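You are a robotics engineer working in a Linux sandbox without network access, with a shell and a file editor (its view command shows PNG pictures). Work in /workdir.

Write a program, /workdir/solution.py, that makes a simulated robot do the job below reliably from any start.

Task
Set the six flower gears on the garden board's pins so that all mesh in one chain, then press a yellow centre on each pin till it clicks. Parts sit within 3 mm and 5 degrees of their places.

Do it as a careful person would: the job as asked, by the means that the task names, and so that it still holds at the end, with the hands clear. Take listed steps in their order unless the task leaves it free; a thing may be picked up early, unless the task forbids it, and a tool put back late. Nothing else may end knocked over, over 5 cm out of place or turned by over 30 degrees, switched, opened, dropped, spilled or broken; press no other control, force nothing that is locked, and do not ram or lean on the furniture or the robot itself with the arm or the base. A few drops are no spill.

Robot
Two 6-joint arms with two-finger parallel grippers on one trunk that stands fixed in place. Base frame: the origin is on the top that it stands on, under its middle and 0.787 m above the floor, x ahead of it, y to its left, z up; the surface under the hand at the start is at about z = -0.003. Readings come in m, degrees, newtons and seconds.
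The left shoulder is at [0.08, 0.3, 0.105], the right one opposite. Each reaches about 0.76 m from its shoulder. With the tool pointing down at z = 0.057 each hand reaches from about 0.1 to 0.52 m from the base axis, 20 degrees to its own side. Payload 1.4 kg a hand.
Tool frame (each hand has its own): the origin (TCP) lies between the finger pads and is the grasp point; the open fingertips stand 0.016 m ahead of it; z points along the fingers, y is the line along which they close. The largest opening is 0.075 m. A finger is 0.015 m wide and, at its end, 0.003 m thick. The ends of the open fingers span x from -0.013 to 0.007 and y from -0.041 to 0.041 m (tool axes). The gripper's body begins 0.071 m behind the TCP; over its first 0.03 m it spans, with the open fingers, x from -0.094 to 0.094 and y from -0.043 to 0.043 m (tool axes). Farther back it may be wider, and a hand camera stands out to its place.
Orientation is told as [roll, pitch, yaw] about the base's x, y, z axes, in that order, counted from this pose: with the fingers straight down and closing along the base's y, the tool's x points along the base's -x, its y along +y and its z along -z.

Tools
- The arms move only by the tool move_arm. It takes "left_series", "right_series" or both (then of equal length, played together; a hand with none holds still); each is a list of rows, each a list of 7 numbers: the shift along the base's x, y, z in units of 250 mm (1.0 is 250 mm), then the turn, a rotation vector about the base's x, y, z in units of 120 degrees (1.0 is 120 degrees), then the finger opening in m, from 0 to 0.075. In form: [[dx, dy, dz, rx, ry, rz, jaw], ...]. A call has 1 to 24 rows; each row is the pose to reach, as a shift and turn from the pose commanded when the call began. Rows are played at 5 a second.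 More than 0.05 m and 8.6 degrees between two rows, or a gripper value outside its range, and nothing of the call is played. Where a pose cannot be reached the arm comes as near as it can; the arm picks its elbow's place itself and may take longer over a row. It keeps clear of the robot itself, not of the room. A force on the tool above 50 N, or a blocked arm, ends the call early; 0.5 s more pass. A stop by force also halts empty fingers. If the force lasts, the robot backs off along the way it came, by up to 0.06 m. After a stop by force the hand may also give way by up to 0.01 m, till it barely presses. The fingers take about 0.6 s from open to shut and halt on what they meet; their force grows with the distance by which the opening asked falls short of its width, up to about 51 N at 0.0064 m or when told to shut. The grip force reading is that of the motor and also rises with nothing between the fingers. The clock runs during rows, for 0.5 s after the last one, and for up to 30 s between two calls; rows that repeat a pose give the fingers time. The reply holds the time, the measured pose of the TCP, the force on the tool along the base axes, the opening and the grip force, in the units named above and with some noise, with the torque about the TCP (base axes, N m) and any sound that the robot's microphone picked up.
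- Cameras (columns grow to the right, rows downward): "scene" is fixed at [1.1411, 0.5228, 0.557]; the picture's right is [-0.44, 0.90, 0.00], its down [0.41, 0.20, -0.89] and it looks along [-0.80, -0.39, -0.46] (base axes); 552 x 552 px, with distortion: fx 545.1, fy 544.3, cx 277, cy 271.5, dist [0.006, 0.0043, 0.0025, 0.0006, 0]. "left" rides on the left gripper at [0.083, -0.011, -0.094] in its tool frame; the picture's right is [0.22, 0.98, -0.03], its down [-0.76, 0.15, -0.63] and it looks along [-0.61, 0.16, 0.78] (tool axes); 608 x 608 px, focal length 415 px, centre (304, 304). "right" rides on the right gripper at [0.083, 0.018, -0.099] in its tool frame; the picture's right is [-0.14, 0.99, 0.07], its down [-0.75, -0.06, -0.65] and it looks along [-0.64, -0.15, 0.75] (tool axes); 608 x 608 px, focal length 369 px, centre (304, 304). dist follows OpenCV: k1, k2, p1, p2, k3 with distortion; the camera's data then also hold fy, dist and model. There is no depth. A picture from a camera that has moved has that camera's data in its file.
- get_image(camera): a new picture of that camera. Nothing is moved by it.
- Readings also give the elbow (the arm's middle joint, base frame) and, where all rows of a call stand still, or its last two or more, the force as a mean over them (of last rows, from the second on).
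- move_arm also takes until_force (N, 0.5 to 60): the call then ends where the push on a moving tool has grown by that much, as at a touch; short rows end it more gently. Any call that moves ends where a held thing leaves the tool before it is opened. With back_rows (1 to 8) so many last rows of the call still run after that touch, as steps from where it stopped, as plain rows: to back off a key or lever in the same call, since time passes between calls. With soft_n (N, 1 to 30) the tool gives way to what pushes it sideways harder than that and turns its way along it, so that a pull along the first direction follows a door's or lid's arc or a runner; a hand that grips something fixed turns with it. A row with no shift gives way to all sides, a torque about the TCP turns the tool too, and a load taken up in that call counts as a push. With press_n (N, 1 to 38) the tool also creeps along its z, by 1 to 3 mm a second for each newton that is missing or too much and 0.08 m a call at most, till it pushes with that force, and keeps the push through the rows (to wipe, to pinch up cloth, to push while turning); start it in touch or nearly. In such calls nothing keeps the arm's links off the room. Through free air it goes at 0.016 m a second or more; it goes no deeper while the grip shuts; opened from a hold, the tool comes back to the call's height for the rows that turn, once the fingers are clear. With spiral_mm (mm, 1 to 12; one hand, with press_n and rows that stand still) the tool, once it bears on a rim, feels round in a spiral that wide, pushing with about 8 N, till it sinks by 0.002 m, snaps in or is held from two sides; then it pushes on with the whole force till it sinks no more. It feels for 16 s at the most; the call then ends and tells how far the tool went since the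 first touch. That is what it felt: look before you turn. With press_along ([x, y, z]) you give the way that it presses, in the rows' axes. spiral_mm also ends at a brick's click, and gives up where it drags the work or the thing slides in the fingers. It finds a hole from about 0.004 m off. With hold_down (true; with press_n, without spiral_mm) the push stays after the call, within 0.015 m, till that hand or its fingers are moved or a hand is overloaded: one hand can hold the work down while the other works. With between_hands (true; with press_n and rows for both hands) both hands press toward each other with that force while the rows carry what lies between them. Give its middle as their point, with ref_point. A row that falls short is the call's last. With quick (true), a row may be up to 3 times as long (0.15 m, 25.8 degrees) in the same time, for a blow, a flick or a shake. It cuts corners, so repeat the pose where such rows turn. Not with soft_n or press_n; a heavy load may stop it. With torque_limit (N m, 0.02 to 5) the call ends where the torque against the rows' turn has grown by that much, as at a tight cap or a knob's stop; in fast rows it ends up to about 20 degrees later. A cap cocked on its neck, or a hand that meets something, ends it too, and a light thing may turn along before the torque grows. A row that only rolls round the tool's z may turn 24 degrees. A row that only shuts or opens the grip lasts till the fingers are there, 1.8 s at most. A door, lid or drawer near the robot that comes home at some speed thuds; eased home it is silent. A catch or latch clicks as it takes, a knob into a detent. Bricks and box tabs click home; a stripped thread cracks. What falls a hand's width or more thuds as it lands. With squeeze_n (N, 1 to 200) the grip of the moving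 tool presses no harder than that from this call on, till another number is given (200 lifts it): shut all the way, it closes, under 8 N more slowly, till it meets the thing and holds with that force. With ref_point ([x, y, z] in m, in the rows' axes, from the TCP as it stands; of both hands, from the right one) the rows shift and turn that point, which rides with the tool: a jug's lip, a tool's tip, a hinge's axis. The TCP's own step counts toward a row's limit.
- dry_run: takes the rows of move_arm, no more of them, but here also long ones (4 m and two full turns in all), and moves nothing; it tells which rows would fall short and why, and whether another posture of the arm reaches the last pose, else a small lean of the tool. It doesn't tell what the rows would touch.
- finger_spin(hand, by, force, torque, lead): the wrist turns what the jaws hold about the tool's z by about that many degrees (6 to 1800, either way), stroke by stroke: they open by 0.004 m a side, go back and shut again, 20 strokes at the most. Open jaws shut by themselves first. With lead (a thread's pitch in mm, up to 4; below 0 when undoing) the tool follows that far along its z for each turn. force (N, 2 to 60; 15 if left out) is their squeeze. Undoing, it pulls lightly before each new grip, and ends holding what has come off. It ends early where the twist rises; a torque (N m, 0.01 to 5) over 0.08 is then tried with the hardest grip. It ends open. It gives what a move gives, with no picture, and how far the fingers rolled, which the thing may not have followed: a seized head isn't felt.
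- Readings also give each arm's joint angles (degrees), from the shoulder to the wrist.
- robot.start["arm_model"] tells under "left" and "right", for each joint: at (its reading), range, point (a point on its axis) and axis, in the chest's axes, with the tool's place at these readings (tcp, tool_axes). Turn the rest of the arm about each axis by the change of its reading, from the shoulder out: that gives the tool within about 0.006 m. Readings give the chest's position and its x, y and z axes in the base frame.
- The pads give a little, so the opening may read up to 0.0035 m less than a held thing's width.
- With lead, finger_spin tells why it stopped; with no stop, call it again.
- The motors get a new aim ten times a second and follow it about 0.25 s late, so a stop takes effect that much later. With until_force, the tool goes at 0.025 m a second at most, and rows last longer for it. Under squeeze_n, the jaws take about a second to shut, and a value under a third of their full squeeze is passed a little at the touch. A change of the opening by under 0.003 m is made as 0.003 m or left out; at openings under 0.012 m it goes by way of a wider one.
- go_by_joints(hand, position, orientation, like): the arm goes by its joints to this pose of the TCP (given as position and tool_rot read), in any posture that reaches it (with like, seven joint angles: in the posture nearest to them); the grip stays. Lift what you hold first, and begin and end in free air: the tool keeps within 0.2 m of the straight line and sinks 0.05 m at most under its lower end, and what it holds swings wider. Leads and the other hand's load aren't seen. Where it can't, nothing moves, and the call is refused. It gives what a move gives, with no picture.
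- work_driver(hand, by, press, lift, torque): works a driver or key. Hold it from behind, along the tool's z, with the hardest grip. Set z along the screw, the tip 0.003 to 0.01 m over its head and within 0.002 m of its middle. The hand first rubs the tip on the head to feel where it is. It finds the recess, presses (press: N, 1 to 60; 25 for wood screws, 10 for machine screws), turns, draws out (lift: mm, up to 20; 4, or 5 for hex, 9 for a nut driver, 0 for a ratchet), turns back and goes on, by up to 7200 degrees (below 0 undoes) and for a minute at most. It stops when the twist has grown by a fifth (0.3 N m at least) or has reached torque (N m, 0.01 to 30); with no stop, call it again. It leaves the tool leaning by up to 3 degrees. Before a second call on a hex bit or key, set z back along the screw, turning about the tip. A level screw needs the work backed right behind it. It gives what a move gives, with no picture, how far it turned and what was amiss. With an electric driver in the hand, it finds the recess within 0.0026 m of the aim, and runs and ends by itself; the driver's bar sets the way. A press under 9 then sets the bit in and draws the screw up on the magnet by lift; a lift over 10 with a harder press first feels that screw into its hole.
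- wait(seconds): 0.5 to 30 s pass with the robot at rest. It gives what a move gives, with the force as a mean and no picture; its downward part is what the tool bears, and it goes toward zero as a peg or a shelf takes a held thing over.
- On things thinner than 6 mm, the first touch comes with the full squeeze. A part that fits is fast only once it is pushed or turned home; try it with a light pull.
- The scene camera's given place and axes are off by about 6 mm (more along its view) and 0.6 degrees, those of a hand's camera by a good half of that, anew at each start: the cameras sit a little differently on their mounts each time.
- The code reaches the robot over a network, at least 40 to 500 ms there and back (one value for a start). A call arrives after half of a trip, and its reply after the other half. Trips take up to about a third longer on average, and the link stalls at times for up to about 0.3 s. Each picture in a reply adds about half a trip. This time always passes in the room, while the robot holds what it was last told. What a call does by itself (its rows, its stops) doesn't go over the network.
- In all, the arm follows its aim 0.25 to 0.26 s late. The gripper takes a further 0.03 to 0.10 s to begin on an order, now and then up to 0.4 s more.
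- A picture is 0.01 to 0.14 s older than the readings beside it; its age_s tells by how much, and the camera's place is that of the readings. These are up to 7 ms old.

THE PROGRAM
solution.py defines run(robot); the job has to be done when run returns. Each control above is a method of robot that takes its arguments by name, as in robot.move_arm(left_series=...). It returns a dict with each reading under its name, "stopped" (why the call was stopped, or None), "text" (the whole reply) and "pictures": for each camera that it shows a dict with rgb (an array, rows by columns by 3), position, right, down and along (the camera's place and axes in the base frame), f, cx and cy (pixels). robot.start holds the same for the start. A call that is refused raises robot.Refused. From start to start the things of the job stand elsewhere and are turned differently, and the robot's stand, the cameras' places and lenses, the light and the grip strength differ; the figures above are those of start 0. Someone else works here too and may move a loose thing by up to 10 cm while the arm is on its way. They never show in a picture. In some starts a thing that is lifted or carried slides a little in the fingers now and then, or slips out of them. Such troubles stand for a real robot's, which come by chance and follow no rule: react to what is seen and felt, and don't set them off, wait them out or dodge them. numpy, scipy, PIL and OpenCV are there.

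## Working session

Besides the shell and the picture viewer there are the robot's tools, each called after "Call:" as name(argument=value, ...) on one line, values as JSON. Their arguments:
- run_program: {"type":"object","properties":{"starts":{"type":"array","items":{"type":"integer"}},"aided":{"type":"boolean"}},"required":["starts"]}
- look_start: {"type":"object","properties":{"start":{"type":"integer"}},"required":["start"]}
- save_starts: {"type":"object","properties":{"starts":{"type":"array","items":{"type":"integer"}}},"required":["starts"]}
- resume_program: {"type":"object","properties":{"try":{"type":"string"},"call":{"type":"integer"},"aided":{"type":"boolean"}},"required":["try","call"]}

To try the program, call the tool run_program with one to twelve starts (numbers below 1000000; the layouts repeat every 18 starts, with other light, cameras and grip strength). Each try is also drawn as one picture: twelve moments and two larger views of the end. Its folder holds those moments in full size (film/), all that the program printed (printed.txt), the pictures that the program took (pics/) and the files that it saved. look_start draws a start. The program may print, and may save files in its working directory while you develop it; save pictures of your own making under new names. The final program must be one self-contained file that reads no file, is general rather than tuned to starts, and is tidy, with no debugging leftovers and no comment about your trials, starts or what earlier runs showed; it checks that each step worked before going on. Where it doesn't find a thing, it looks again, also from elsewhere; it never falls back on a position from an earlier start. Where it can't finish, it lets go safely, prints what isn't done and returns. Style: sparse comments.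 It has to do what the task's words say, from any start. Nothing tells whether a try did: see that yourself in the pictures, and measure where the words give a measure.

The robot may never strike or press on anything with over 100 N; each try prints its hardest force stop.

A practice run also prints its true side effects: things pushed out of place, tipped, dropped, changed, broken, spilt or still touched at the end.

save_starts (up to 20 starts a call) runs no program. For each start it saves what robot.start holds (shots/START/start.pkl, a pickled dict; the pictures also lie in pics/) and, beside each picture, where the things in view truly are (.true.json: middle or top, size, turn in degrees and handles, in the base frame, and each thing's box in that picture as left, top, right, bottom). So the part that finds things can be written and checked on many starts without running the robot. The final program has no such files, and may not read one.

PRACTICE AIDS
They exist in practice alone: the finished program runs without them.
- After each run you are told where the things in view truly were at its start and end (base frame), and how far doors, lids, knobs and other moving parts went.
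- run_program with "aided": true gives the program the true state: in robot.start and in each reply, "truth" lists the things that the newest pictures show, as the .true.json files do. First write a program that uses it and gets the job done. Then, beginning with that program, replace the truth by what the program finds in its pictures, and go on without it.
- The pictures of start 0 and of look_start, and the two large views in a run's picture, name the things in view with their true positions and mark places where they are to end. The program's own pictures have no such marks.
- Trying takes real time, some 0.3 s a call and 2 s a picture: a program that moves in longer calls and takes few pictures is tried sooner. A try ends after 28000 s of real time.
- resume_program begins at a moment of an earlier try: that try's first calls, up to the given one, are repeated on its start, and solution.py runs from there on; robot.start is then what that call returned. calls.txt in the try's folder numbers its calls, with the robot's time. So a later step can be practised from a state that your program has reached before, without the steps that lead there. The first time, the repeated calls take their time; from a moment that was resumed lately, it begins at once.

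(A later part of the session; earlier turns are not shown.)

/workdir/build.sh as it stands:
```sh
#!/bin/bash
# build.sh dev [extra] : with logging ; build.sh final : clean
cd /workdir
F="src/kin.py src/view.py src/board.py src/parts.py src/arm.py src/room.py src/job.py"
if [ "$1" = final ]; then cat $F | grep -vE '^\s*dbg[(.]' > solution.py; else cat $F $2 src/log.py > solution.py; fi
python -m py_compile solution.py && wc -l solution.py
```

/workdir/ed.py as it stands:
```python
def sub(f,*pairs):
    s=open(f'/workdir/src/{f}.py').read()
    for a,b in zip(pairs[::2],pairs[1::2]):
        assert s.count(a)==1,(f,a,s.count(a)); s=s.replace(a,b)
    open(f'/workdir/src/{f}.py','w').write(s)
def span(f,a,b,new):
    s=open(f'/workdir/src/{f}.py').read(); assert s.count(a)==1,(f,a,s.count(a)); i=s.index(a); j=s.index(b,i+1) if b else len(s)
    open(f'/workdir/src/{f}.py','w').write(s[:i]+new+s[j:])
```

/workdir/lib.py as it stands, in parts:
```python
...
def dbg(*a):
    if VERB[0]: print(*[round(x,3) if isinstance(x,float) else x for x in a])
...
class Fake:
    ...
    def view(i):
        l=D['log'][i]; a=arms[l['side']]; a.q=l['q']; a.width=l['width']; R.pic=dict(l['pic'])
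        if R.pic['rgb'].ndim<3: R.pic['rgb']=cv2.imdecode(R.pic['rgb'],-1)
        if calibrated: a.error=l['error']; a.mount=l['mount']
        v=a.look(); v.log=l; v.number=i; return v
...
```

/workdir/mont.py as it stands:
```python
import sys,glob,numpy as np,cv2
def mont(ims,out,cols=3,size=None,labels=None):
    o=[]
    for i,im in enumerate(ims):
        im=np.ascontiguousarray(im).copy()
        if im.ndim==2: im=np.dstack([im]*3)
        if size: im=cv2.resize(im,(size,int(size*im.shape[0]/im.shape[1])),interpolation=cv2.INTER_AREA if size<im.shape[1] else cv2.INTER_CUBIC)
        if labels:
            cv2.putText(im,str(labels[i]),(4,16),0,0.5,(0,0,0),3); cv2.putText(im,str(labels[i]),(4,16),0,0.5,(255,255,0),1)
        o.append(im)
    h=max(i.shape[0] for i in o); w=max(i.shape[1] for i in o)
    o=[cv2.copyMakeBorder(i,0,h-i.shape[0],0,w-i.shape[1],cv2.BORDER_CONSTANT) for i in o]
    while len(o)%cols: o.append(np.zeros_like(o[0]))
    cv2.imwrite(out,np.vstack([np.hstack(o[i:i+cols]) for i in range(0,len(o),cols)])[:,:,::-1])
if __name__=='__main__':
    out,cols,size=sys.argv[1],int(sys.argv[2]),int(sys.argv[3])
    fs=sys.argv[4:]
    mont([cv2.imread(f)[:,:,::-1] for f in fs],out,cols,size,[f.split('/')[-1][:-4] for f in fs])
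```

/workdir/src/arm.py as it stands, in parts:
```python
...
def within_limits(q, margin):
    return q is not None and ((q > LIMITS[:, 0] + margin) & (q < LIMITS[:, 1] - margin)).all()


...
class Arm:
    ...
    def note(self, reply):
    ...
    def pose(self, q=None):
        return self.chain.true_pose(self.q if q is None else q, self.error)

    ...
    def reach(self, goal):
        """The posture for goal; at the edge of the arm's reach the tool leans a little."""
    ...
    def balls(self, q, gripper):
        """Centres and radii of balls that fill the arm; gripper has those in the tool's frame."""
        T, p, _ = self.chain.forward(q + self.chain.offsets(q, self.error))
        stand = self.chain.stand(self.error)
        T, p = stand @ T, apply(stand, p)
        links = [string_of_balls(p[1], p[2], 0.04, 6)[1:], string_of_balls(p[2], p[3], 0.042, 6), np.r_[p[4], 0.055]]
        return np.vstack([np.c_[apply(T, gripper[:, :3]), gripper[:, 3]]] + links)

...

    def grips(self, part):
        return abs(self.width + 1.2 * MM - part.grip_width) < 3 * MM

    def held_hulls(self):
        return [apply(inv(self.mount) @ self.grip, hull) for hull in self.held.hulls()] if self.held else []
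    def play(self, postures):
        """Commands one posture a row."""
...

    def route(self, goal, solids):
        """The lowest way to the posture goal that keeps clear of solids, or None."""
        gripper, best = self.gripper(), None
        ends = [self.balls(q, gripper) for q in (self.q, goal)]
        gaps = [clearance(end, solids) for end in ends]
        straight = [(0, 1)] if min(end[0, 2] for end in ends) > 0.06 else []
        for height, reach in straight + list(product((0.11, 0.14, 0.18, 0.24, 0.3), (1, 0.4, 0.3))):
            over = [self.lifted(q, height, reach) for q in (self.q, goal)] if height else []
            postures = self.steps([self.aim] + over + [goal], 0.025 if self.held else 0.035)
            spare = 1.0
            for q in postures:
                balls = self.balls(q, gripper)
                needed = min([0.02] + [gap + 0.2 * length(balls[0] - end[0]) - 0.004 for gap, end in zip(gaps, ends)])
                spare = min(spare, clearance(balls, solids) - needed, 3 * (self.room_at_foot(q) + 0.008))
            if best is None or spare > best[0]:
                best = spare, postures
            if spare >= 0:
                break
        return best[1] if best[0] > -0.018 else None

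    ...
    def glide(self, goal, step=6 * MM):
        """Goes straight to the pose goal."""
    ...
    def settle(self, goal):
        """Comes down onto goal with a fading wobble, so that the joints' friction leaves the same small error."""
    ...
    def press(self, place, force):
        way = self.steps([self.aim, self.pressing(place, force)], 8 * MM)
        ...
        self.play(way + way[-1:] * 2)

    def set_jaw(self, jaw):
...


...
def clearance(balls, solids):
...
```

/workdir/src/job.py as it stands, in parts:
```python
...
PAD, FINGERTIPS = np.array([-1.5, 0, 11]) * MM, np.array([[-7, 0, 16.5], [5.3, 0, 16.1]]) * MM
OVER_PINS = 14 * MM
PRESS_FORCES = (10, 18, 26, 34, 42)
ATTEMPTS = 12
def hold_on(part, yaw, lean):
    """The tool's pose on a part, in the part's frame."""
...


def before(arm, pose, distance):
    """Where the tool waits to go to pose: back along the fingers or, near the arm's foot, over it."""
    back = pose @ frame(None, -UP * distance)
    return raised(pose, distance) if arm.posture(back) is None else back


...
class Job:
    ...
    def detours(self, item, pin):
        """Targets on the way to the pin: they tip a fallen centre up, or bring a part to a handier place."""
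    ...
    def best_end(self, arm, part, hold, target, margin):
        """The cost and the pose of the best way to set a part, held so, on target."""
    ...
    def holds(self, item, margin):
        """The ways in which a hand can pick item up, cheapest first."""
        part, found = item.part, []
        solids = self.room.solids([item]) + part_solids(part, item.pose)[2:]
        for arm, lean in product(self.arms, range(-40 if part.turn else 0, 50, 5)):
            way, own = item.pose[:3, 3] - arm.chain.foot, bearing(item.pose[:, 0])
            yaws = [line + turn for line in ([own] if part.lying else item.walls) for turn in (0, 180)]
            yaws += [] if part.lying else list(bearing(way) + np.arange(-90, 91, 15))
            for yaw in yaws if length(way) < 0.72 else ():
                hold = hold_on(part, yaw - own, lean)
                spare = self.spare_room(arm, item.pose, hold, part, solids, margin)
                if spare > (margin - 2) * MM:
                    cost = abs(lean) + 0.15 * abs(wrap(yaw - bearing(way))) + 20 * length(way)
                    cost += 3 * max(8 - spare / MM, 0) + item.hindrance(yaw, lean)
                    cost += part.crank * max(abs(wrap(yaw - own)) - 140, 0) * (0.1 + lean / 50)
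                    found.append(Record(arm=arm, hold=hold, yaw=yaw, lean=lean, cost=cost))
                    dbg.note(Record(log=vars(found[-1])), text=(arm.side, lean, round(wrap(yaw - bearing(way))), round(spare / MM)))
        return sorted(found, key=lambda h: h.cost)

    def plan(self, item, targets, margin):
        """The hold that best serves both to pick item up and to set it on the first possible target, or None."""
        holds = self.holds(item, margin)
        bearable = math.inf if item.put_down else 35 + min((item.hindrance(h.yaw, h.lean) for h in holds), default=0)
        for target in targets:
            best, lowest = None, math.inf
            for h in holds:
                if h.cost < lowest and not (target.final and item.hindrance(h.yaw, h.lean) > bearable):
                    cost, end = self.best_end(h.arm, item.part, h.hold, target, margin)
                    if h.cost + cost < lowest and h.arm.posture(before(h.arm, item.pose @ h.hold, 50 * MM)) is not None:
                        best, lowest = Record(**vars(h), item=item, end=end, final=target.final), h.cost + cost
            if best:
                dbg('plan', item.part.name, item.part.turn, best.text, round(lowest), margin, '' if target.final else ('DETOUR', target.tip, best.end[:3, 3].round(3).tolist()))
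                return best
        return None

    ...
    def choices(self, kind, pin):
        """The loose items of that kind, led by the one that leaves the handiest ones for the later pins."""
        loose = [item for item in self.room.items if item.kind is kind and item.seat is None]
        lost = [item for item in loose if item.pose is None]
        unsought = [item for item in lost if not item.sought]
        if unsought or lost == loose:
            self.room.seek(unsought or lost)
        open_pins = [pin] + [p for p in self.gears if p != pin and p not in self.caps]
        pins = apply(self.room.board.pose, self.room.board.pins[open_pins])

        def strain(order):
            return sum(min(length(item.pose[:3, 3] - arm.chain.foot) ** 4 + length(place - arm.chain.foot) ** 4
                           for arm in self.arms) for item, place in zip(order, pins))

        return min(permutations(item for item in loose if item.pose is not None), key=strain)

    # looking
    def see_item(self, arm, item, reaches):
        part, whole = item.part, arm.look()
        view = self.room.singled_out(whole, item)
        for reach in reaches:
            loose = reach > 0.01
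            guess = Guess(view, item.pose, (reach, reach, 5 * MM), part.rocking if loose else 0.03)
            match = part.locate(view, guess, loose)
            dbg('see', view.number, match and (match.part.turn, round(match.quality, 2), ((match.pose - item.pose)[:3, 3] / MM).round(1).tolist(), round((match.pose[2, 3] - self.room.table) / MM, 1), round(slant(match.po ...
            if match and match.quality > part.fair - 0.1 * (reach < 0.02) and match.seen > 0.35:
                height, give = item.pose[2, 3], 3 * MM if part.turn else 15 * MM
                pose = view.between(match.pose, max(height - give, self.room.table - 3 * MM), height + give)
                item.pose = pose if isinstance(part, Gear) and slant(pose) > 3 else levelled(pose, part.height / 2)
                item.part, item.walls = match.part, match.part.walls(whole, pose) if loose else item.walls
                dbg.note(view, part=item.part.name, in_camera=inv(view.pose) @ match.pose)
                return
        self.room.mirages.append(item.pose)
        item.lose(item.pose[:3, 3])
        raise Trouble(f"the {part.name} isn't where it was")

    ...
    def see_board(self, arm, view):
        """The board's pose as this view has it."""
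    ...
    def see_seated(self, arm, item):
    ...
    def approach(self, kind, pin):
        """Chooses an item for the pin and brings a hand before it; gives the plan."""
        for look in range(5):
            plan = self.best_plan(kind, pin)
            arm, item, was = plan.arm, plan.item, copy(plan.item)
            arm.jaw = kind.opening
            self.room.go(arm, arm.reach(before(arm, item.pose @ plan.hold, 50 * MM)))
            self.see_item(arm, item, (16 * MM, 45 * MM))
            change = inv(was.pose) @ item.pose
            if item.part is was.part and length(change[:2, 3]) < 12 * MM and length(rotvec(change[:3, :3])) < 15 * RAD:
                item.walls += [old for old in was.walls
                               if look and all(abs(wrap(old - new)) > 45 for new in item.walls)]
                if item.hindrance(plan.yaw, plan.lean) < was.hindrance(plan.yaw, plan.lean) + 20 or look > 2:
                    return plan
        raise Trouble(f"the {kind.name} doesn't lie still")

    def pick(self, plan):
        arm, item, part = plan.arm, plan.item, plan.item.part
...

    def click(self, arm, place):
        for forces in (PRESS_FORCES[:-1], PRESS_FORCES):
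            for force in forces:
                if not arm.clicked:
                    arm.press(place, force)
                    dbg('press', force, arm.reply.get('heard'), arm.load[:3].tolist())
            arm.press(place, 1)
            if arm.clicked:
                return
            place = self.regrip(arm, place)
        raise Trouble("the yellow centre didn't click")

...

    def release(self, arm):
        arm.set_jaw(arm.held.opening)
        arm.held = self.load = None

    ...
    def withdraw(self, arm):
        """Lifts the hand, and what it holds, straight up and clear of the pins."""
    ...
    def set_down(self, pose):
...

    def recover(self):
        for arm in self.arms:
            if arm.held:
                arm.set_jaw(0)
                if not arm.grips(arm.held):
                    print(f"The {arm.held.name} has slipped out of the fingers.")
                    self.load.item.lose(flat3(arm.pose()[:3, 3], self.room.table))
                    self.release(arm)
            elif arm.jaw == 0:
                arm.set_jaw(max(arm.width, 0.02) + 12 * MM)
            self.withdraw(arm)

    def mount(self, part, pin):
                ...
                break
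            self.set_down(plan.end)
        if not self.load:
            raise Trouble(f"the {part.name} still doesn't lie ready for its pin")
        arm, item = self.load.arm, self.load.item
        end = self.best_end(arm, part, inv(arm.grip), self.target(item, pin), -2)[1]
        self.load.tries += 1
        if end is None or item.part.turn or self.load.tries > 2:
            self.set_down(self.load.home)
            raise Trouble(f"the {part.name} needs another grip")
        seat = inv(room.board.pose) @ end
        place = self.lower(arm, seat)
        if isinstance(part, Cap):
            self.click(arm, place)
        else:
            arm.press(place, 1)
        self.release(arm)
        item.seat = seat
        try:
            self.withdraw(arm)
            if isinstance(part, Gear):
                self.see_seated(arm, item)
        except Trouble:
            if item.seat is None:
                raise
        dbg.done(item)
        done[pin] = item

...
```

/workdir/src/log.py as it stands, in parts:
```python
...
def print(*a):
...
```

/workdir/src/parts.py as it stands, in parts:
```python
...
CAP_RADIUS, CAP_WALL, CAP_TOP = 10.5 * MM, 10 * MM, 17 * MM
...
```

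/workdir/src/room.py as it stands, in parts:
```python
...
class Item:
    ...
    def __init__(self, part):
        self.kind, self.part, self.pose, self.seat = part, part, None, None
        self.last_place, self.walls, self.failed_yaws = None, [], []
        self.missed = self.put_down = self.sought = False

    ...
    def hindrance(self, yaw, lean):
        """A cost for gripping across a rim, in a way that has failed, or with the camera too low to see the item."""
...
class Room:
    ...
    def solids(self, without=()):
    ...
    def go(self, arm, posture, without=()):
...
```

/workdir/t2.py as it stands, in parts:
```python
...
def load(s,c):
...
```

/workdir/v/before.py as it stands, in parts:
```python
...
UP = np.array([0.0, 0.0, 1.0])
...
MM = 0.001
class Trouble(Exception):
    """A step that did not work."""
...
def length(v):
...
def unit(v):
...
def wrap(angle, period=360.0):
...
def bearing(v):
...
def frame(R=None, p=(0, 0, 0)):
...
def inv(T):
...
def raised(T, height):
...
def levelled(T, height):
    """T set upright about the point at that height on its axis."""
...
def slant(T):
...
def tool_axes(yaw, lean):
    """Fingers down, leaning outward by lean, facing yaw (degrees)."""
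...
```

```bash
cd /workdir && for r in runs/0[123]*; do [ -f $r/dbg.txt ] && grep -H -B3 "held thing left" $r/dbg.txt | cut -c6-110 | tr -d "(),'"; done; cat runs/031_start158/printed.txt | cut -c1-90
```

```text
019_start1/dbg.txt-356 603 see 132 1.0 [-0.5 1.9 0.1] 5.0 0.0
019_start1/dbg.txt-358 606 width 17.9 19.39 [0.8 -1.7 0.6]
019_start1/dbg.txt-360 608 grip 133 1.0 [0.3 -1.5 0.2] 0.26 0.0 17.9
019_start1/dbg.txt:361 610 TROUBLE the left hand was stopped: stopped in row 5 left hand: the held thin
020_start6/dbg.txt-349 565 see 124 0.85 [1.2 1.7 -0.8] 5.9 1.3 []
020_start6/dbg.txt-351 568 width 20.6 21.953 [-0.4 -0.6 -0.3]
020_start6/dbg.txt-353 570 grip 125 0.89 [-0.7 0.1 0.5] 0.08 0.6 20.6
020_start6/dbg.txt:354 571 TROUBLE the left hand was stopped: stopped in row 7 left hand: the held thin

020_start6/dbg.txt-391 636 see 137 0.68 [1.3 -0.5 -0.3] -0.6 1.4 []
020_start6/dbg.txt-393 640 width 20.5 21.953 [-4.2 -0.8 1.2]
020_start6/dbg.txt-395 641 grip 138 0.9 [-0.4 0.2 -1.6] 0.23 2.4 20.5
020_start6/dbg.txt:396 643 TROUBLE the left hand was stopped: stopped in row 7 left hand: the held thin

020_start6/dbg.txt-441 722 width 20.3 21.953 [-2.6 -0.2 -1.1]
020_start6/dbg.txt-443 723 grip 156 0.44 [-1.6 0.5 3.7] 0.53 1.7 20.3
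020_start6/dbg.txt-443 723 grip 156 0.67 [-8.3 2.6 11.6] 2.64 7.0 20.3
020_start6/dbg.txt:445 728 TROUBLE the left hand was stopped: stopped in row 9 left hand: the held thin
021_start13/dbg.txt-467 787 width 19.4 21.401 [1.0 -0.0 1.5]
021_start13/dbg.txt-469 789 grip 165 0.55 [-0.2 -0.1 -0.2] -0.09 0.0 19.4
021_start13/dbg.txt-469 789 grip 165 0.55 [-0.3 -0.1 -0.1] -0.08 0.0 19.4
021_start13/dbg.txt:470 791 TROUBLE the left hand was stopped: stopped in row 7 left hand: the held thi
026_start131/dbg.txt-267 455 down [0.4 0.8 2.6]
026_start131/dbg.txt-269 457 width 20.6 21.602 [0.3 0.0 -0.8]
026_start131/dbg.txt-271 458 grip 99 0.89 [0.0 -0.1 0.0] -0.06 0.0 20.6
026_start131/dbg.txt:272 461 TROUBLE the left hand was stopped: stopped in row 5 left hand: the held th
026_start133/dbg.txt-188 331 see 76 0 0.92 [1.7 -1.1 0.7] 5.8 0.2 []
026_start133/dbg.txt-190 335 width 18.3 20.591 [-0.5 0.4 0.8]
026_start133/dbg.txt-192 336 grip 77 0.91 [1.0 -0.0 -0.1] -0.01 0.2 18.3
026_start133/dbg.txt:193 338 TROUBLE the left hand was stopped: stopped in row 5 left hand: the held th
028_start149/dbg.txt-229 432 down [0.1 -0.0 1.7]
028_start149/dbg.txt-232 435 width 20.4 21.717 [0.4 0.2 -1.3]
028_start149/dbg.txt-234 437 grip 87 0.95 [-0.1 0.1 -0.0] 0.13 0.0 20.4
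028_start149/dbg.txt:235 440 TROUBLE the left hand was stopped: stopped in row 4 left hand: the held th

028_start149/dbg.txt-428 815 down [1.9 -1.3 1.7]
028_start149/dbg.txt-430 818 width 19.9 21.717 [-0.4 -0.5 -0.8]
028_start149/dbg.txt-432 820 grip 137 0.91 [0.5 0.0 0.4] 0.02 0.0 19.9
028_start149/dbg.txt:433 823 TROUBLE the left hand was stopped: stopped in row 7 left hand: the held th
Setback: no hand can bring the yellow centre to its pin.
Setback: the yellow centre wasn't gripped.
Setback: the yellow centre isn't where it was.
Setback: the left hand was stopped: stopped in row 22 (left hand): the held thing left the
The yellow centre has slipped out of the fingers.
Setback: the yellow centre isn't where it was.
Setback: no hand can bring the yellow centre to its pin.
Setback: no hand can bring the yellow centre to its pin.
Setback: no hand can bring the yellow centre to its pin.
Setback: no hand can bring the yellow centre to its pin.
Setback: no hand can bring the yellow centre to its pin.
Setback: no hand can bring the yellow centre to its pin.
Setback: no hand can bring the yellow centre to its pin.
Not done: 1 of the centres are not on their pins.
```

```bash
cd /workdir && cat > t75.py <<'E'
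import json,glob,sys,cv2,numpy as np
from mont import mont
r=sys.argv[1]; F=sorted(glob.glob(f'runs/{r}/pics/*.json'))
if len(sys.argv)==2 or sys.argv[2]=='l':
    for i,f in enumerate(F):
        if i>=int(sys.argv[3]): print(i,f.split('/')[-1][:-5],np.round(json.load(open(f))['position'],2).tolist(),end=' | ')
else:
    I=[int(a) for a in sys.argv[2:]]
    mont([cv2.resize(cv2.imread(F[i][:-5]+'.png')[100:400,100:400,::-1],(340,340)) for i in I],'v/a.png',4,None,[str(i) for i in I])
E
python t75.py 031_start158 l 112
```

```text
112 325_left [0.38, 0.18, 0.14] | 113 333_left [0.28, 0.09, 0.14] | 114 336_left [0.28, 0.09, 0.11] | 115 341_left [0.28, 0.08, 0.1] | 116 343_left [0.42, 0.19, 0.15] | 117 345_left [0.43, 0.2, 0.14] | 118 347_left [0.42, 0.2, 0.13] | 119 355_left [0.46, 0.54, 0.08] | 120 358_left [0.58, 0.46, 0.18] | 121 361_left [0.38, 0.71, 0.17] | 122 363_left [0.45, 0.56, 0.08] | 123 365_left [0.42, 0.63, 0.06] | 124 367_left [0.44, 0.63, 0.05] | 125 377_left [0.49, 0.53, 0.06] | 126 380_left [0.59, 0.45, 0.18] | 127 383_left [0.39, 0.71, 0.17] | 128 386_left [0.47, 0.52, 0.08] | 129 388_left [0.48, 0.53, 0.07] | 130 392_left [0.49, 0.54, 0.08] | 131 397_left [0.49, 0.08, 0.2] | 132 400_left [0.5, 0.41, 0.19] | 133 403_left [0.25, 0.13, 0.12] | 134 406_left [0.26, -0.02, 0.22] | 135 409_left [0.41, 0.27, 0.21] | 136 412_right [0.44, -0.09, 0.2] | 137 416_right [0.2, 0.16, 0.21] | 138 419_right [0.18, -0.55, 0.42] | 139 421_right [0.27, -0.48, 0.42] | 140 423_right [0.32, -0.39, 0.42] | 141 425_right [0.34, -0.28, 0.42] | 142 427_right [0.31, -0.17, 0.42] | 143 429_right [0.24, -0.08, 0.42] | 144 431_right [0.14, -0.03, 0.42] | 145 434_right [0.34, -0.05, 0.44] | 146 437_right [0.41, -0.16, 0.44] | 147 439_right [0.44, -0.29, 0.44] | 148 441_right [0.42, -0.42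, 0.44] | 149 443_right [0.35, -0.53, 0.44] | 150 447_left [0.19, 0.54, 0.42] | 151 449_left [0.27, 0.47, 0.42] | 152 451_left [0.32, 0.38, 0.42] | 153 453_left [0.33, 0.27, 0.42] | 154 455_left [0.3, 0.16, 0.42] | 155 458_left [0.22, 0.08, 0.42] | 156 460_left [0.13, 0.04, 0.42] | 157 463_left [0.34, 0.05, 0.44] | 158 465_left [0.41, 0.15, 0.44] | 159 467_left [0.44, 0.28, 0.44] | 160 469_left [0.42, 0.41, 0.44] | 161 471_left [0.36, 0.53, 0.44] | 162 474_left [0.49, 0.1, 0.21] | 163 478_left [0.49, 0.42, 0.19] | 164 481_left [0.49, 0.09, 0.21] | 165 484_left [0.49, 0.43, 0.19] | 166 487_left [0.49, 0.1, 0.21] | 167 490_left [0.49, 0.42, 0.19] | 168 494_left [0.49, 0.09, 0.21] | 169 497_left [0.49, 0.42, 0.19] | 170 500_left [0.49, 0.09, 0.21] | 171 503_left [0.49, 0.42, 0.19] | 172 506_left [0.49, 0.09, 0.21] | 173 509_left [0.49, 0.42, 0.19] | 
```

```bash
cd /workdir && python t75.py 031_start158 119 120 121 122 123 124 125 128 129 130 131 132
```

```text
(no output)
```

View /workdir/v/a.png

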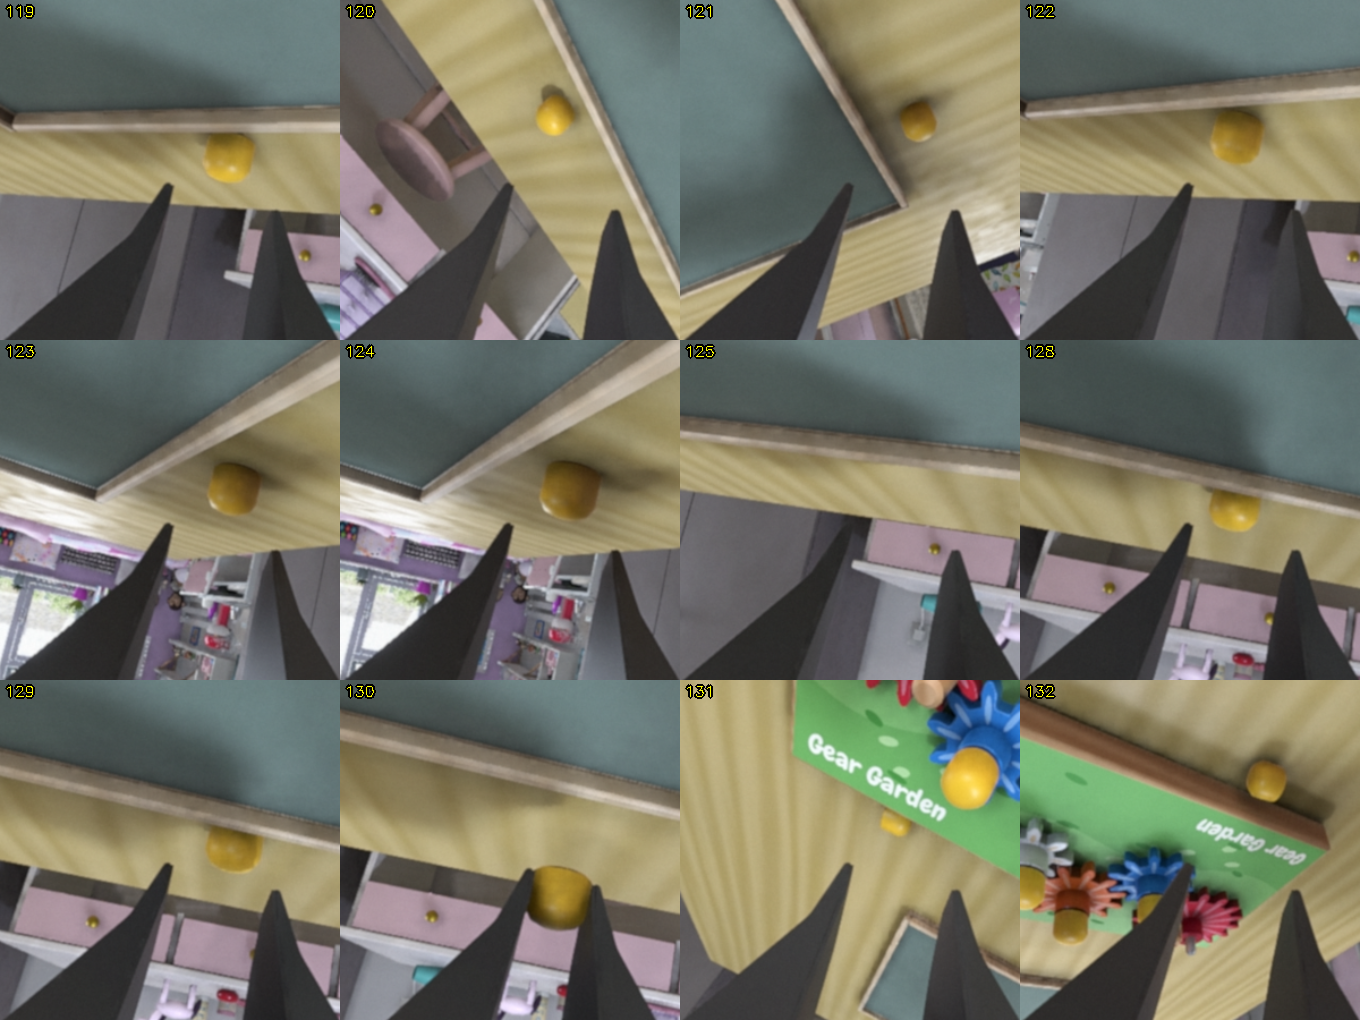

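```bash
cd /workdir && python t42.py 032_start159 306 331 | cut -c1-150 | tr -s ' '; python t42.py 032_start159 383 390 | cut -c1-150| tr -s ' '; python - <<'E'
import pickle
D=pickle.load(open('/workdir/runs/032_start159/log.pkl','rb'))
print([(m['call'],m['reply']['left_gripper_force']) for m in D['moves'] if 306<m['call']<324 or 383<m['call']<389])
print([ (t['name'],t['foot_top_z']) for t in D['log'][108]['truth'] if 'foot_top_z' in t])
E
```

```text
306 V 107 [0.479, 0.265, 0.068] 0 [0.059, 0.077] grip [-1.5 0.4 17.5]
307 M ['lower', 'glide'] [476.3 264.4 61. ] z [ 0.09 -0.01 -1. ] aim [477. 265. 53.] [1.5 0.5 5.6] 0.0184
308 V 108 [0.479, 0.266, 0.052] 0 [0.043, 0.061] grip [-1.5 0.4 17.5]
309 M ['click', 'press'] [476. 264.2 60.3] z [ 0.09 -0.01 -1. ] aim [472. 264. 30.] [ 0.6 0.3 11.4] 0.0184
310 M ['click', 'press'] [476.2 264.3 58.8] z [ 0.09 -0.01 -1. ] aim [467. 265. 9.] [ 0.3 0.4 18.1] 0.0182
311 M ['click', 'press'] [476. 264. 54.7] z [ 0.08 -0.01 -1. ] aim [461. 265. -12.] [-1.5 -0.8 23.9] 0.0178
312 M ['click', 'press'] [474. 264.7 48.5] z [ 0.06 -0.01 -1. ] aim [453. 265. -33.] [ 0.6 -0.3 29.3] 0.0178
313 M ['click', 'press'] [476. 264.9 57.5] z [ 0.08 -0.01 -1. ] aim [476. 264. 55.] [0.4 0.4 2.3] 0.0178
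314 M ['regrip', 'set_jaw'] [476. 264.8 57.4] z [ 0.08 -0.01 -1. ] aim [476. 264. 55.] [0.1 0.5 0.8] 0.0238
315 M ['click', 'regrip'] [474.8 264.7 57.6] z [ 0.08 -0.01 -1. ] aim [476. 264. 59.] [-0.3 -0.4 -1.1] 0.0238
316 M ['click', 'regrip'] [474.2 264.5 58.5] z [ 0.08 -0.01 -1. ] aim [476. 264. 61.] [-0.8 0.2 -1. ] 0.0238
317 M ['click', 'regrip'] [474.3 264.7 60.3] z [ 0.08 -0.01 -1. ] aim [476. 264. 63.] [-2. 0.2 -0.4] 0.0238
318 M ['regrip', 'set_jaw'] [474.7 265.1 62.1] z [ 0.08 -0.01 -1. ] aim [476. 264. 63.] [ 0.2 -0.1 -0.5] 0.018
319 M ['click', 'press'] [474.9 264.8 59.6] z [ 0.08 -0.01 -1. ] aim [472. 264. 34.] [-0.6 0.1 8.9] 0.018
320 M ['click', 'press'] [474.6 264.3 58.7] z [ 0.08 -0.01 -1. ] aim [467. 265. 13.] [-1.7 -0.4 15.6] 0.018
321 M ['click', 'press'] [474.7 264.4 54.6] z [ 0.07 -0.01 -1. ] aim [461. 265. -8.] [-1. 0.7 22.3] 0.0178
322 M ['click', 'press'] [472.8 264.7 48.6] z [ 0.05 -0.01 -1. ] aim [454. 265. -29.] [-0.6 0.3 29.2] 0.0176
323 M ['click', 'press'] [472.3 264.3 47.7] z [ 0.05 -0.01 -1. ] aim [446. 266. -49.] [-1.6 -0.4 36.3] 0.0176
324 M ['click', 'press'] [474.5 264.6 58.6] z [ 0.07 -0.01 -1. ] aim [476. 264. 58.] [-1.4 0.4 0.6] 0.0176
325 M ['regrip', 'set_jaw'] [476. 263.8 58.6] z [ 0.08 -0.01 -1. ] aim [476. 264. 58.] [ 0.5 -0.7 -0.2] 0.0236
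326 M ['click', 'regrip'] [474.5 264.1 60.8] z [ 0.07 -0.01 -1. ] aim [476. 264. 63.] [-1.2 0.6 -0.9] 0.0236
327 M ['regrip', 'set_jaw'] [474.9 264.7 60.8] z [ 0.07 -0.01 -1. ] aim [476. 264. 63.] [ 0.9 0.3 -0.1] 0.018
328 M ['recover', 'set_jaw'] [474.9 264.7 60.8] z [ 0.07 -0.01 -1. ] aim [476. 264. 63.] [ 0.1 -0.1 0.2] 0.018
329 M ['hoist', 'glide'] [474. 264.6 85.1] z [ 0.07 -0.01 -1. ] aim [475. 265. 85.] [-0.6 0.1 -1.4] 0.018
330 M ['travel', 'travel'] [476.4 264.3 84.6] z [ 0.08 -0.01 -1. ] aim [477. 264. 85.] [-1.5 0.8 0.1] 0.018
331 V 109 [0.48, 0.265, 0.077] 2 [0.067, 0.086] grip [-1.2 -0. 19.9]
383 M ['lower', 'glide'] [476.3 265.2 62.4] z [ 0.17 -0.03 -0.98] aim [477. 264. 57.] [ 3.1 -0.5 3.9] 0.0188
384 V 120 [0.479, 0.265, 0.052] 0 [0.044, 0.061] grip [ 0.1 -0. 18.8]
385 M ['click', 'press'] [476.2 265. 61.2] z [ 0.17 -0.03 -0.98] aim [466. 266. 32.] [0. 0.4 9.2] 0.0188
386 M ['click', 'press'] [475.8 265.2 60.2] z [ 0.17 -0.03 -0.99] aim [456. 267. 11.] [-0.1 0.2 18.5] 0.0188
387 M ['click', 'press'] [474.6 265.3 54.2] z [ 0.15 -0.03 -0.99] aim [446. 268. -9.] [-0.2 0.2 22.6] snap 0.0188
388 M ['click', 'press'] [476. 265.1 57. ] z [ 0.16 -0.03 -0.99] aim [475. 265. 56.] [-0.4 0.2 0.3] 0.0188
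389 M ['release', 'set_jaw'] [476. 265.1 57. ] z [ 0.16 -0.03 -0.99] aim [475. 265. 56.] [ 0.1 -0.7 -0.6] 0.0318
390 M ['hoist', 'glide'] [474.5 265. 76.5] z [ 0.15 -0.03 -0.99] aim [476. 265. 80.] [-1.6 0.6 -0.7] 0.0318
[(307, 50.7), (309, 51.4), (310, 51.1), (311, 50.5), (312, 51.0), (313, 51.3), (314, 0.0), (315, 0.0), (316, 0.1), (317, 0.1), (318, 51.0), (319, 51.2), (320, 50.4), (321, 51.4), (322, 51.1), (323, 50.6), (385, 51.1), (386, 50.5), (387, 51.4), (388, 51.0)]
[('garden board', [-0.007, 0.054]), ('red flower gear', [0.019, 0.055]), ('blue flower gear', [0.019, 0.041]), ('orange flower gear', [0.019, 0.041]), ('white flower gear', [0.019, 0.041]), ('pink flower gear', [0.019, 0.041]), ('purple flower gear', [0.019, 0.041]), ('flower centre', [0.042, 0.06]), ('flower centre', [0.042, 0.06]), ('flower centre', [-0.007, 0.011]), ('flower centre', [0.042, 0.06]), ('flower centre', [-0.007, 0.011]), ('flower centre', [0.043, 0.061]), ('activity tray', [-0.007, 0.004]), ('toothpaste tube', [-0.007, 0.133])]
```

```bash
cd /workdir && cat > t76.py <<'E'
from lib import *
O=[]
for r in sorted(glob.glob('runs/0[23]*')):
    r=r[5:]
    if int(r[:3])<23 or not os.path.exists(f'runs/{r}/log.pkl'): continue
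    D=pickle.load(open(f'runs/{r}/log.pkl','rb')); M=D['moves']; cur=None; o=[]
    for a,m in zip(M,M[1:]):
        s=m['side']; z=lambda m:m['reply'][s+'_position'][2]/MM; w=lambda m:m['reply'][s+'_width']/MM
        if m['tag'].endswith('click/press'):
            if cur is None: cur=dict(z=z(a),w=w(a),p=[],done=False,lean=abs(a['reply'][s+'_tool_rot'][1])); o.append(cur)
            if not cur['done'] and m['load'][2]>5: cur['p'].append((m['load'][2],cur['z']-z(m),w(m)-cur['w'])); cur['done']=bool(m['reply'].get('heard'))
        else: cur=None
    O.append((r,o))
pickle.dump(O,open('press.pkl','wb'))
for r,o in O:
    if any(len(c['p'])>2 for c in o): print(r[:3],r[9:],' '.join('%d%s:%.0fN/%.0f/%.1f'%(len(c['p']),'' if c['done'] else 'X',*c['p'][-1]) for c in o if c['p']))
import collections; print(collections.Counter(len(c['p']) for r,o in O for c in o))
E
python t76.py
```

```text
023 100 3:24N/3/0.0 2:17N/3/0.0 3:26N/5/0.0 3:25N/6/0.0 3:25N/7/0.0 3:23N/10/0.0
023 101 3:24N/4/0.0 3:25N/4/0.0 4:29N/13/0.0 3:24N/7/0.0 3:24N/6/0.0 3:23N/10/0.0
023 102 3:26N/4/0.0 2:16N/2/0.0 2:17N/3/0.0 2:18N/2/0.0 3:25N/2/0.0 2:16N/2/0.0
023 103 3:24N/4/0.0 2:16N/3/0.0 3:23N/3/0.0 2:16N/4/0.0 3:24N/4/0.0 3:24N/7/0.0
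023 105 2:18N/4/0.0 2:19N/4/0.0 2:19N/3/0.0 2:16N/3/0.0 3:24N/5/0.0 3:25N/3/0.0
023 106 3:23N/10/0.0 3:24N/7/0.0 3:24N/9/0.0 3:25N/4/0.0 4:31N/13/0.0 3:23N/3/0.0
023 107 3:24N/8/0.0 2:16N/3/-0.2 2:17N/5/0.0 2:16N/5/0.0 3:23N/6/-0.2 2:15N/3/0.0
023 108 3:24N/9/0.0 3:23N/10/0.0 3:24N/6/0.0 3:24N/4/0.0 3:25N/7/0.0 3:25N/4/0.0
023 109 2:15N/8/0.0 2:18N/6/0.0 1:9N/3/0.0 3:24N/7/0.0 2:17N/4/0.0 1:10N/2/0.0
023 110 2:19N/2/0.0 2:19N/2/-0.2 3:24N/2/0.0 2:17N/2/0.0 3:25N/2/0.0 2:15N/2/0.0
023 111 3:23N/6/0.0 3:23N/5/0.0 2:16N/4/0.0 2:16N/3/0.0 3:23N/4/0.0 2:17N/2/0.0
024 112 2:16N/4/0.0 2:19N/3/0.0 2:17N/4/0.0 3:24N/7/-0.3 4:28N/10/-0.3 2:14N/3/-0.3
024 113 3:25N/2/0.0 3:24N/2/-0.1 3:25N/2/0.0 3:25N/2/0.0 3:23N/2/0.0 3:25N/1/0.0
024 116 3:24N/4/0.0 3:23N/9/0.0 3:23N/5/-0.3 3:23N/10/0.0 3:22N/7/-0.2 3:23N/9/0.0
025 117 3:24N/8/0.0 3:24N/6/0.0 3:25N/5/0.0 3:24N/9/0.0 3:24N/10/0.0
025 118 3:25N/4/0.0 3:22N/8/0.0 3:26N/5/0.0 3:23N/6/0.0 3:24N/7/0.0 3:24N/9/0.0
025 119 3:24N/4/0.0 3:23N/4/0.0 3:24N/6/-0.2 3:24N/7/0.0 3:26N/8/0.0
025 120 3:23N/3/0.0 3:23N/3/0.0 3:25N/3/0.0 3:24N/3/0.0 3:24N/11/0.0
025 121 3:24N/4/0.0 3:24N/4/0.0 3:24N/3/0.0 3:24N/4/0.0 3:23N/4/0.0 2:17N/4/-0.1
026 130 3:25N/5/0.0 3:24N/5/0.0 3:23N/5/0.0 3:23N/5/0.0 3:25N/5/0.0 4:28N/7/0.0
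026 133 3:24N/7/-0.2 3:25N/5/0.0 3:25N/5/-0.2 3:24N/3/0.0 3:24N/5/0.0 3:22N/5/0.0
026 134 3:25N/3/0.0 3:23N/9/0.0 3:24N/5/0.0 3:23N/10/0.0 3:24N/7/0.0 3:24N/9/0.0
026 136 3:27N/3/0.0 3:25N/4/0.0 3:25N/5/0.0 3:23N/5/0.0 3:23N/7/0.0 3:25N/9/0.0
026 138 3:22N/5/-0.2 3:25N/3/0.0 3:25N/3/0.0 3:24N/3/0.0 3:23N/3/-0.2 3:24N/3/0.0
027 143 3:25N/8/0.0 3:24N/6/0.0 3:25N/9/0.0 3:23N/9/0.0 2:16N/3/0.0 3:24N/3/0.0
027 145 3:23N/12/0.0 2:16N/6/0.0 2:18N/5/0.0 3:24N/7/0.0 2:16N/4/0.0
028 143 3:23N/7/-0.2 3:24N/5/0.0 2:18N/4/0.0 3:24N/8/0.0 3:24N/5/0.0 3:24N/6/0.0
028 145 2:16N/8/0.0 3:24N/11/0.0 2:16N/6/-0.1 2:18N/5/0.0 2:19N/3/-0.1 3:24N/5/-0.1
028 147 3:24N/8/0.0 3:23N/6/0.0 4:30N/11/0.0 3:23N/4/0.0 3:24N/4/0.0 3:27N/3/0.0
028 148 3:24N/5/0.0 3:24N/4/0.0 3:26N/5/0.0 3:23N/5/-0.2 3:24N/5/0.0 3:25N/4/0.0
028 149 3:23N/5/0.0 3:24N/3/0.0 4X:29N/6/-0.8 5X:36N/4/0.0 4X:29N/4/0.0 5X:37N/4/0.0 3:24N/3/-0.3 3:24N/3/0.0 3:24N/4/-0.3 3:25N/3/-0.3
028 150 3:25N/3/0.0 3:24N/8/0.0 3:26N/5/0.0 3:24N/7/0.0 3:24N/8/0.0 3:23N/19/0.0
029 147 3:24N/6/0.0 3:23N/7/0.0 3:25N/5/0.0 3:23N/4/0.0 3:24N/4/0.0 2X:17N/3/0.0 3:22N/12/0.0
029 149 3:24N/2/0.0 3:22N/3/-0.2 3:23N/2/-0.6 4X:31N/6/-0.8 4:27N/7/-0.3 3:23N/3/-0.6 3:26N/3/-0.6
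029 3 3:23N/8/0.0 3:23N/5/0.0 3:22N/5/0.0 3:22N/4/0.0 3:24N/4/0.0 3:22N/3/0.0
032 152 3:24N/3/-0.3 3:24N/9/0.0 3:25N/5/0.0 3:24N/7/0.0 3:24N/7/0.0 3:24N/9/0.0
032 158 2:15N/3/0.0 2:17N/4/0.0 2:17N/5/0.0 2:15N/5/0.0 3:22N/9/-0.4 3:23N/17/0.0
032 159 3:24N/9/-0.2 4X:29N/15/-0.8 3:21N/10/-0.2 4X:28N/15/-0.4 3:23N/6/-0.2 4X:29N/12/-0.6 5X:36N/14/-0.4 4X:30N/12/-0.2 5X:36N/13/-0.4 3:23N/8/0.0 3:22N/9/-0.2 3:23N/5/0.0
Counter({3: 173, 2: 107, 1: 58, 4: 13, 0: 5, 5: 4})
```

```bash
cd /workdir && cat > e8.py <<'E'
from ed import *
sub('job',
'''def before(arm, pose, distance):''',
'''def astride(cap, lean):
    """The tool's pose with its fingertips on a centre's dome, in the centre's frame."""
    axes = tool_axes(0, lean)
    return frame(axes, UP * (cap.tall - MM) - axes @ (FINGERTIPS[1] if lean > 10 else FINGERTIPS.mean(0)))


def before(arm, pose, distance):''',
# holds
'''            yaws = [line + turn for line in ([own] if part.lying else item.walls) for turn in (0, 180)]
            yaws += [] if part.lying else list(bearing(way) + np.arange(-90, 91, 15))
            for yaw in yaws if length(way) < 0.72 else ():
                hold = hold_on(part, yaw - own, lean)
''',
'''            yaws = [line + turn for line in [own] * part.lying + item.walls for turn in (0, 180)]
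            for yaw in yaws + list(bearing(way) + np.arange(-90, 91, 15)) if length(way) < 0.72 else ():
                hold, askew = hold_on(part, yaw - own, lean), part.lying and abs(wrap(yaw - own, 180)) > 1
''',
'''                    cost += 3 * max(8 - spare / MM, 0) + item.hindrance(yaw, lean)
''',
'''                    cost += 3 * max(8 - spare / MM, 0) + item.hindrance(yaw, lean) + 30 * askew
''',
'lean=lean, cost=cost))','lean=lean, askew=askew, cost=cost))',
'''        for target in targets:
            best, lowest = None, math.inf
            for h in holds:
                if h.cost < lowest and not (target.final and item.hindrance(h.yaw, h.lean) > bearable):
''',
'''        exact = [h for h in holds if not h.askew and item.hindrance(h.yaw, h.lean) <= bearable]
        for target in targets:
            best, lowest = None, math.inf
            for h in exact if target.final or target.tip else holds:
                if h.cost < lowest:
''',
'''        return min(permutations(item for item in loose if item.pose is not None), key=strain)
''',
'''        found = [item for item in loose if item.pose is not None]
        on_pin = [item for item in found if length(item.pose[:2, 3] - pins[0, :2]) < CAP_RADIUS]
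        return on_pin or min(permutations(found), key=strain)
''',
# side look
'''                item.pose = pose if isinstance(part, Gear) and slant(pose) > 3 else levelled(pose, part.height / 2)
''',
'''                sight = unit((pose - view.pose)[:3, 3])
                across = sight - item.sight * (sight @ item.sight)
                if not loose and length(across) > 0.4:
                    pose[:3, 3] += sight * (across @ (item.pose - pose)[:3, 3]) / (across @ across + 0.07)
                    dbg('crossed', length(across), sight @ (pose - match.pose)[:3, 3] / MM)
                item.pose = pose if isinstance(part, Gear) and slant(pose) > 3 else levelled(pose, part.height / 2)
''',
'''                dbg.note(view, part=item.part.name, in_camera=inv(view.pose) @ match.pose)
''',
'''                item.sight = sight
                dbg.note(view, part=item.part.name, in_camera=inv(view.pose) @ match.pose)
''',
'''            self.room.go(arm, arm.reach(before(arm, item.pose @ plan.hold, 50 * MM)))
            self.see_item''',
'''            waiting = arm.reach(before(arm, item.pose @ plan.hold, 50 * MM))
            # Under a leaning hand the camera is too low to tell distance, so the first look is from the side.
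            vantage = arm.rolled(waiting, self.room.solids()) if plan.lean > 20 else waiting
            self.room.go(arm, vantage)
            self.see_item''',
'''or look > 2:
                    return plan
''',
'''or look > 2:
                    if vantage is not waiting:
                        arm.play([waiting])
                    return plan
''')
span('job','    def click(self, arm, place):','    def release(self, arm):',
'''    def click(self, arm, place, forces):
        for force in forces:
            if not arm.clicked:
                arm.press(place, force)
                dbg('press', force, arm.reply.get('heard'), arm.load[:3].tolist(), ((arm.pose() - place)[:3, 3] / MM).round(1).tolist(), arm.width / MM)
        arm.press(place, 1)

    def press_dome(self, arm, item, pin):
        """Presses a centre that stands loose on its pin with the fingertips, as upright as the arm can hold them."""
        cap, board, target = item.part, self.room.board, self.target(item, pin)
        options = [(*self.best_end(arm, cap, astride(cap, lean), target, 0), lean) for lean in range(0, 50, 5)]
        _, end, lean = min(options, key=lambda option: option[0] + 3 * option[2])
        if end is None:
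            raise Trouble(f"the {arm.side} hand can't reach the top of the {cap.name}")
        touch, arm.jaw = inv(board.pose) @ end @ astride(cap, lean), cap.radius
        self.room.go(arm, arm.reach(raised(board.pose @ touch, 20 * MM)))
        for look in range(5):
            place = self.see_board(arm, arm.look()) @ touch
            dbg('DOME', lean, ((arm.pose() - place)[:3, 3] / MM).round(1).tolist())
            if look and length((arm.pose() - place)[:2, 3]) < 1.5 * MM:
                break
            arm.settle(raised(place, 5 * MM))
        arm.glide(raised(place, -3 * MM), 4 * MM)
        self.click(arm, place, PRESS_FORCES)
        arm.glide(raised(place, 20 * MM))

''')
sub('job',
'''    def recover(self):''',
'''    def put_aside(self, pin):
        """Sets the held part down at a handy place or else where it lay."""
        arm, item = self.load.arm, copy(self.load.item)
        item.pose = self.load.home
        ends = (self.best_end(arm, item.part, inv(arm.grip), target, 0)[1]
                for target in self.detours(item, pin) if not target.tip)
        self.set_down(next((end for end in ends if end is not None), item.pose))

    def recover(self):''',
'''            self.set_down(self.load.home)
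            raise Trouble(f"the {part.name} needs''','''            self.put_aside(pin)
            raise Trouble(f"the {part.name} needs''')
span('job','''        if isinstance(part, Cap):
            self.click(arm, place)''','        dbg.done(item)',
'''        try:
            self.click(arm, place, PRESS_FORCES[:-1] if isinstance(part, Cap) else ())
            self.release(arm)
            item.pose = room.board.pose @ seat
            self.withdraw(arm)
            if isinstance(part, Gear):
                item.seat = seat
                self.see_seated(arm, item)
            elif not arm.clicked:
                self.press_dome(arm, item, pin)
XXX
''')
sub('room',"self.last_place, self.walls, self.failed_yaws = None, [], []","self.last_place, self.sight, self.walls, self.failed_yaws = None, -UP, [], []")
sub('arm','''    def grips(self, part):
        return abs(self.width + 1.2 * MM - part.grip_width) < 3 * MM
''','''    def grips(self, part):
        least = part.tall if part.lying else part.grip_width
        return least - 3 * MM < self.width + 1.2 * MM < part.grip_width + 3 * MM
''',
'''    def route(self, goal, solids):''',
'''    def rolled(self, q, solids):
        """The posture q with the wrist rolled so that the camera comes up, where there is room for that."""
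        gripper = self.gripper()
        turns = [np.linspace(q, q + np.eye(6)[5] * roll, 5)[1:] for roll in (85, -85, 55, -55)]
        free = [turn[-1] for turn in turns
                if all(within_limits(p, 2) and clearance(self.balls(p, gripper), solids) > 10 * MM for p in turn)]
        return max([q] + free, key=lambda p: (self.pose(p) @ self.mount)[2, 3])

    def route(self, goal, solids):''')
E
python e8.py; grep -n "XXX" -B32 -A6 src/job.py
```

```text
436-            self.withdraw(arm)
437-
438-    def mount(self, part, pin):
439-        room, done = self.room, self.gears if isinstance(part, Gear) else self.caps
440-        if room.board.lost:
441-            room.seek_board()
442-        for _ in range(0 if self.load else 4):
443-            plan = self.approach(part, pin)
444-            self.pick(plan)
445-            if plan.final:
446-                break
447-            self.set_down(plan.end)
448-        if not self.load:
449-            raise Trouble(f"the {part.name} still doesn't lie ready for its pin")
450-        arm, item = self.load.arm, self.load.item
451-        end = self.best_end(arm, part, inv(arm.grip), self.target(item, pin), -2)[1]
452-        self.load.tries += 1
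453-        if end is None or item.part.turn or self.load.tries > 2:
454-            self.put_aside(pin)
455-            raise Trouble(f"the {part.name} needs another grip")
456-        seat = inv(room.board.pose) @ end
457-        place = self.lower(arm, seat)
458-        try:
459-            self.click(arm, place, PRESS_FORCES[:-1] if isinstance(part, Cap) else ())
460-            self.release(arm)
461-            item.pose = room.board.pose @ seat
462-            self.withdraw(arm)
463-            if isinstance(part, Gear):
464-                item.seat = seat
465-                self.see_seated(arm, item)
466-            elif not arm.clicked:
467-                self.press_dome(arm, item, pin)
468:XXX
469-        dbg.done(item)
470-        done[pin] = item
471-
472-    def work(self):
473-        room = self.room
474-        if not persist(room.survey, 3):
```

```bash
cd /workdir && cat > e9.py <<'E'
from ed import *
span('job','''        try:
            self.click(arm, place, PRESS_FORCES[:-1] if''','        dbg.done(item)',
'''        self.click(arm, place, GRIP_PRESSES if isinstance(part, Cap) else ())
        self.release(arm)
        item.seat = seat
        try:
            self.withdraw(arm)
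            if isinstance(part, Gear):
                self.see_seated(arm, item)
            elif not arm.clicked:
                self.press_dome(arm, item, pin)
        except Trouble:
            dbg('SWALLOWED', traceback.format_exc()[-120:])
            if item.seat is None:
                raise
        if isinstance(part, Cap) and not arm.clicked:
            item.seat, item.pose, item.walls = None, room.board.pose @ seat, []
            raise Trouble(f"the {part.name} didn't click")
''')
sub('job','PRESS_FORCES = (10, 18, 26, 34, 42)','GRIP_PRESSES, DOME_PRESSES = (10, 18, 26, 34), (10, 18, 24, 30, 37)',
'self.click(arm, place, PRESS_FORCES)','self.click(arm, place, DOME_PRESSES)',
'''        touch, arm.jaw = inv(board.pose) @ end @ astride(cap, lean), cap.radius
        self.room.go(arm, arm.reach(raised(board.pose @ touch, 20 * MM)))
''','''        touch = inv(board.pose) @ end @ astride(cap, lean)
        self.room.go(arm, arm.reach(raised(board.pose @ touch, 20 * MM)))
        arm.set_jaw(cap.radius)
''')
E
python e9.py; printf '\nGRIP_PRESSES=()\n' > src/thumb.py; ./build.sh dev src/thumb.py; time python t26.py 14 15 32 2>&1 | cut -c1-420
```

```text
2189 solution.py
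14 l15/0 l20/-15 l10/0 l35/0 l15/0 l30/-15 | l40/0 l20/0 l5/0 l10/0 l15/0 | [ 0.44 -0.18] r0/-3D0(1s) r-25/-70D71(1s) l25/0 | [0.21 0.36] l0/-55D40(1s) l-15/69D71(1s) l25/0 | [0.41 0.49] l40/0D88(4s) l-15/113D71(1s) l25/0 29s
15 l25/0 l20/0 l20/0 l25/0 l10/15 l35/0 | l25/0 l15/0 l10/0 l10/0 l0/0 | [0.2  0.41] l-15/-25D71(1s) l0/0 | [ 0.48 -0.27] r0/-53D40(1s) r-25/69D71(1s) l10/0 | [ 0.41 -0.15] r-40/90D88(5s) r-25/-67D71(1s) l10/0 22s
32 l15/0 l20/-15 l10/0 l35/0 l15/0 l30/-15 | l40/0 l5/0 l20/0 l10/0 l15/0 | [ 0.21 -0.33] r-25/-109D71(1s) l25/0 | [0.35 0.55] l0/-48D40(1s) l-15/69D71(1s) l25/0 | [ 0.46 -0.06] r45/0D88(4s) r-25/-71D71(1s) l25/0 28s
real	1m19.489s
user	1m19.391s
sys	0m0.083s
```

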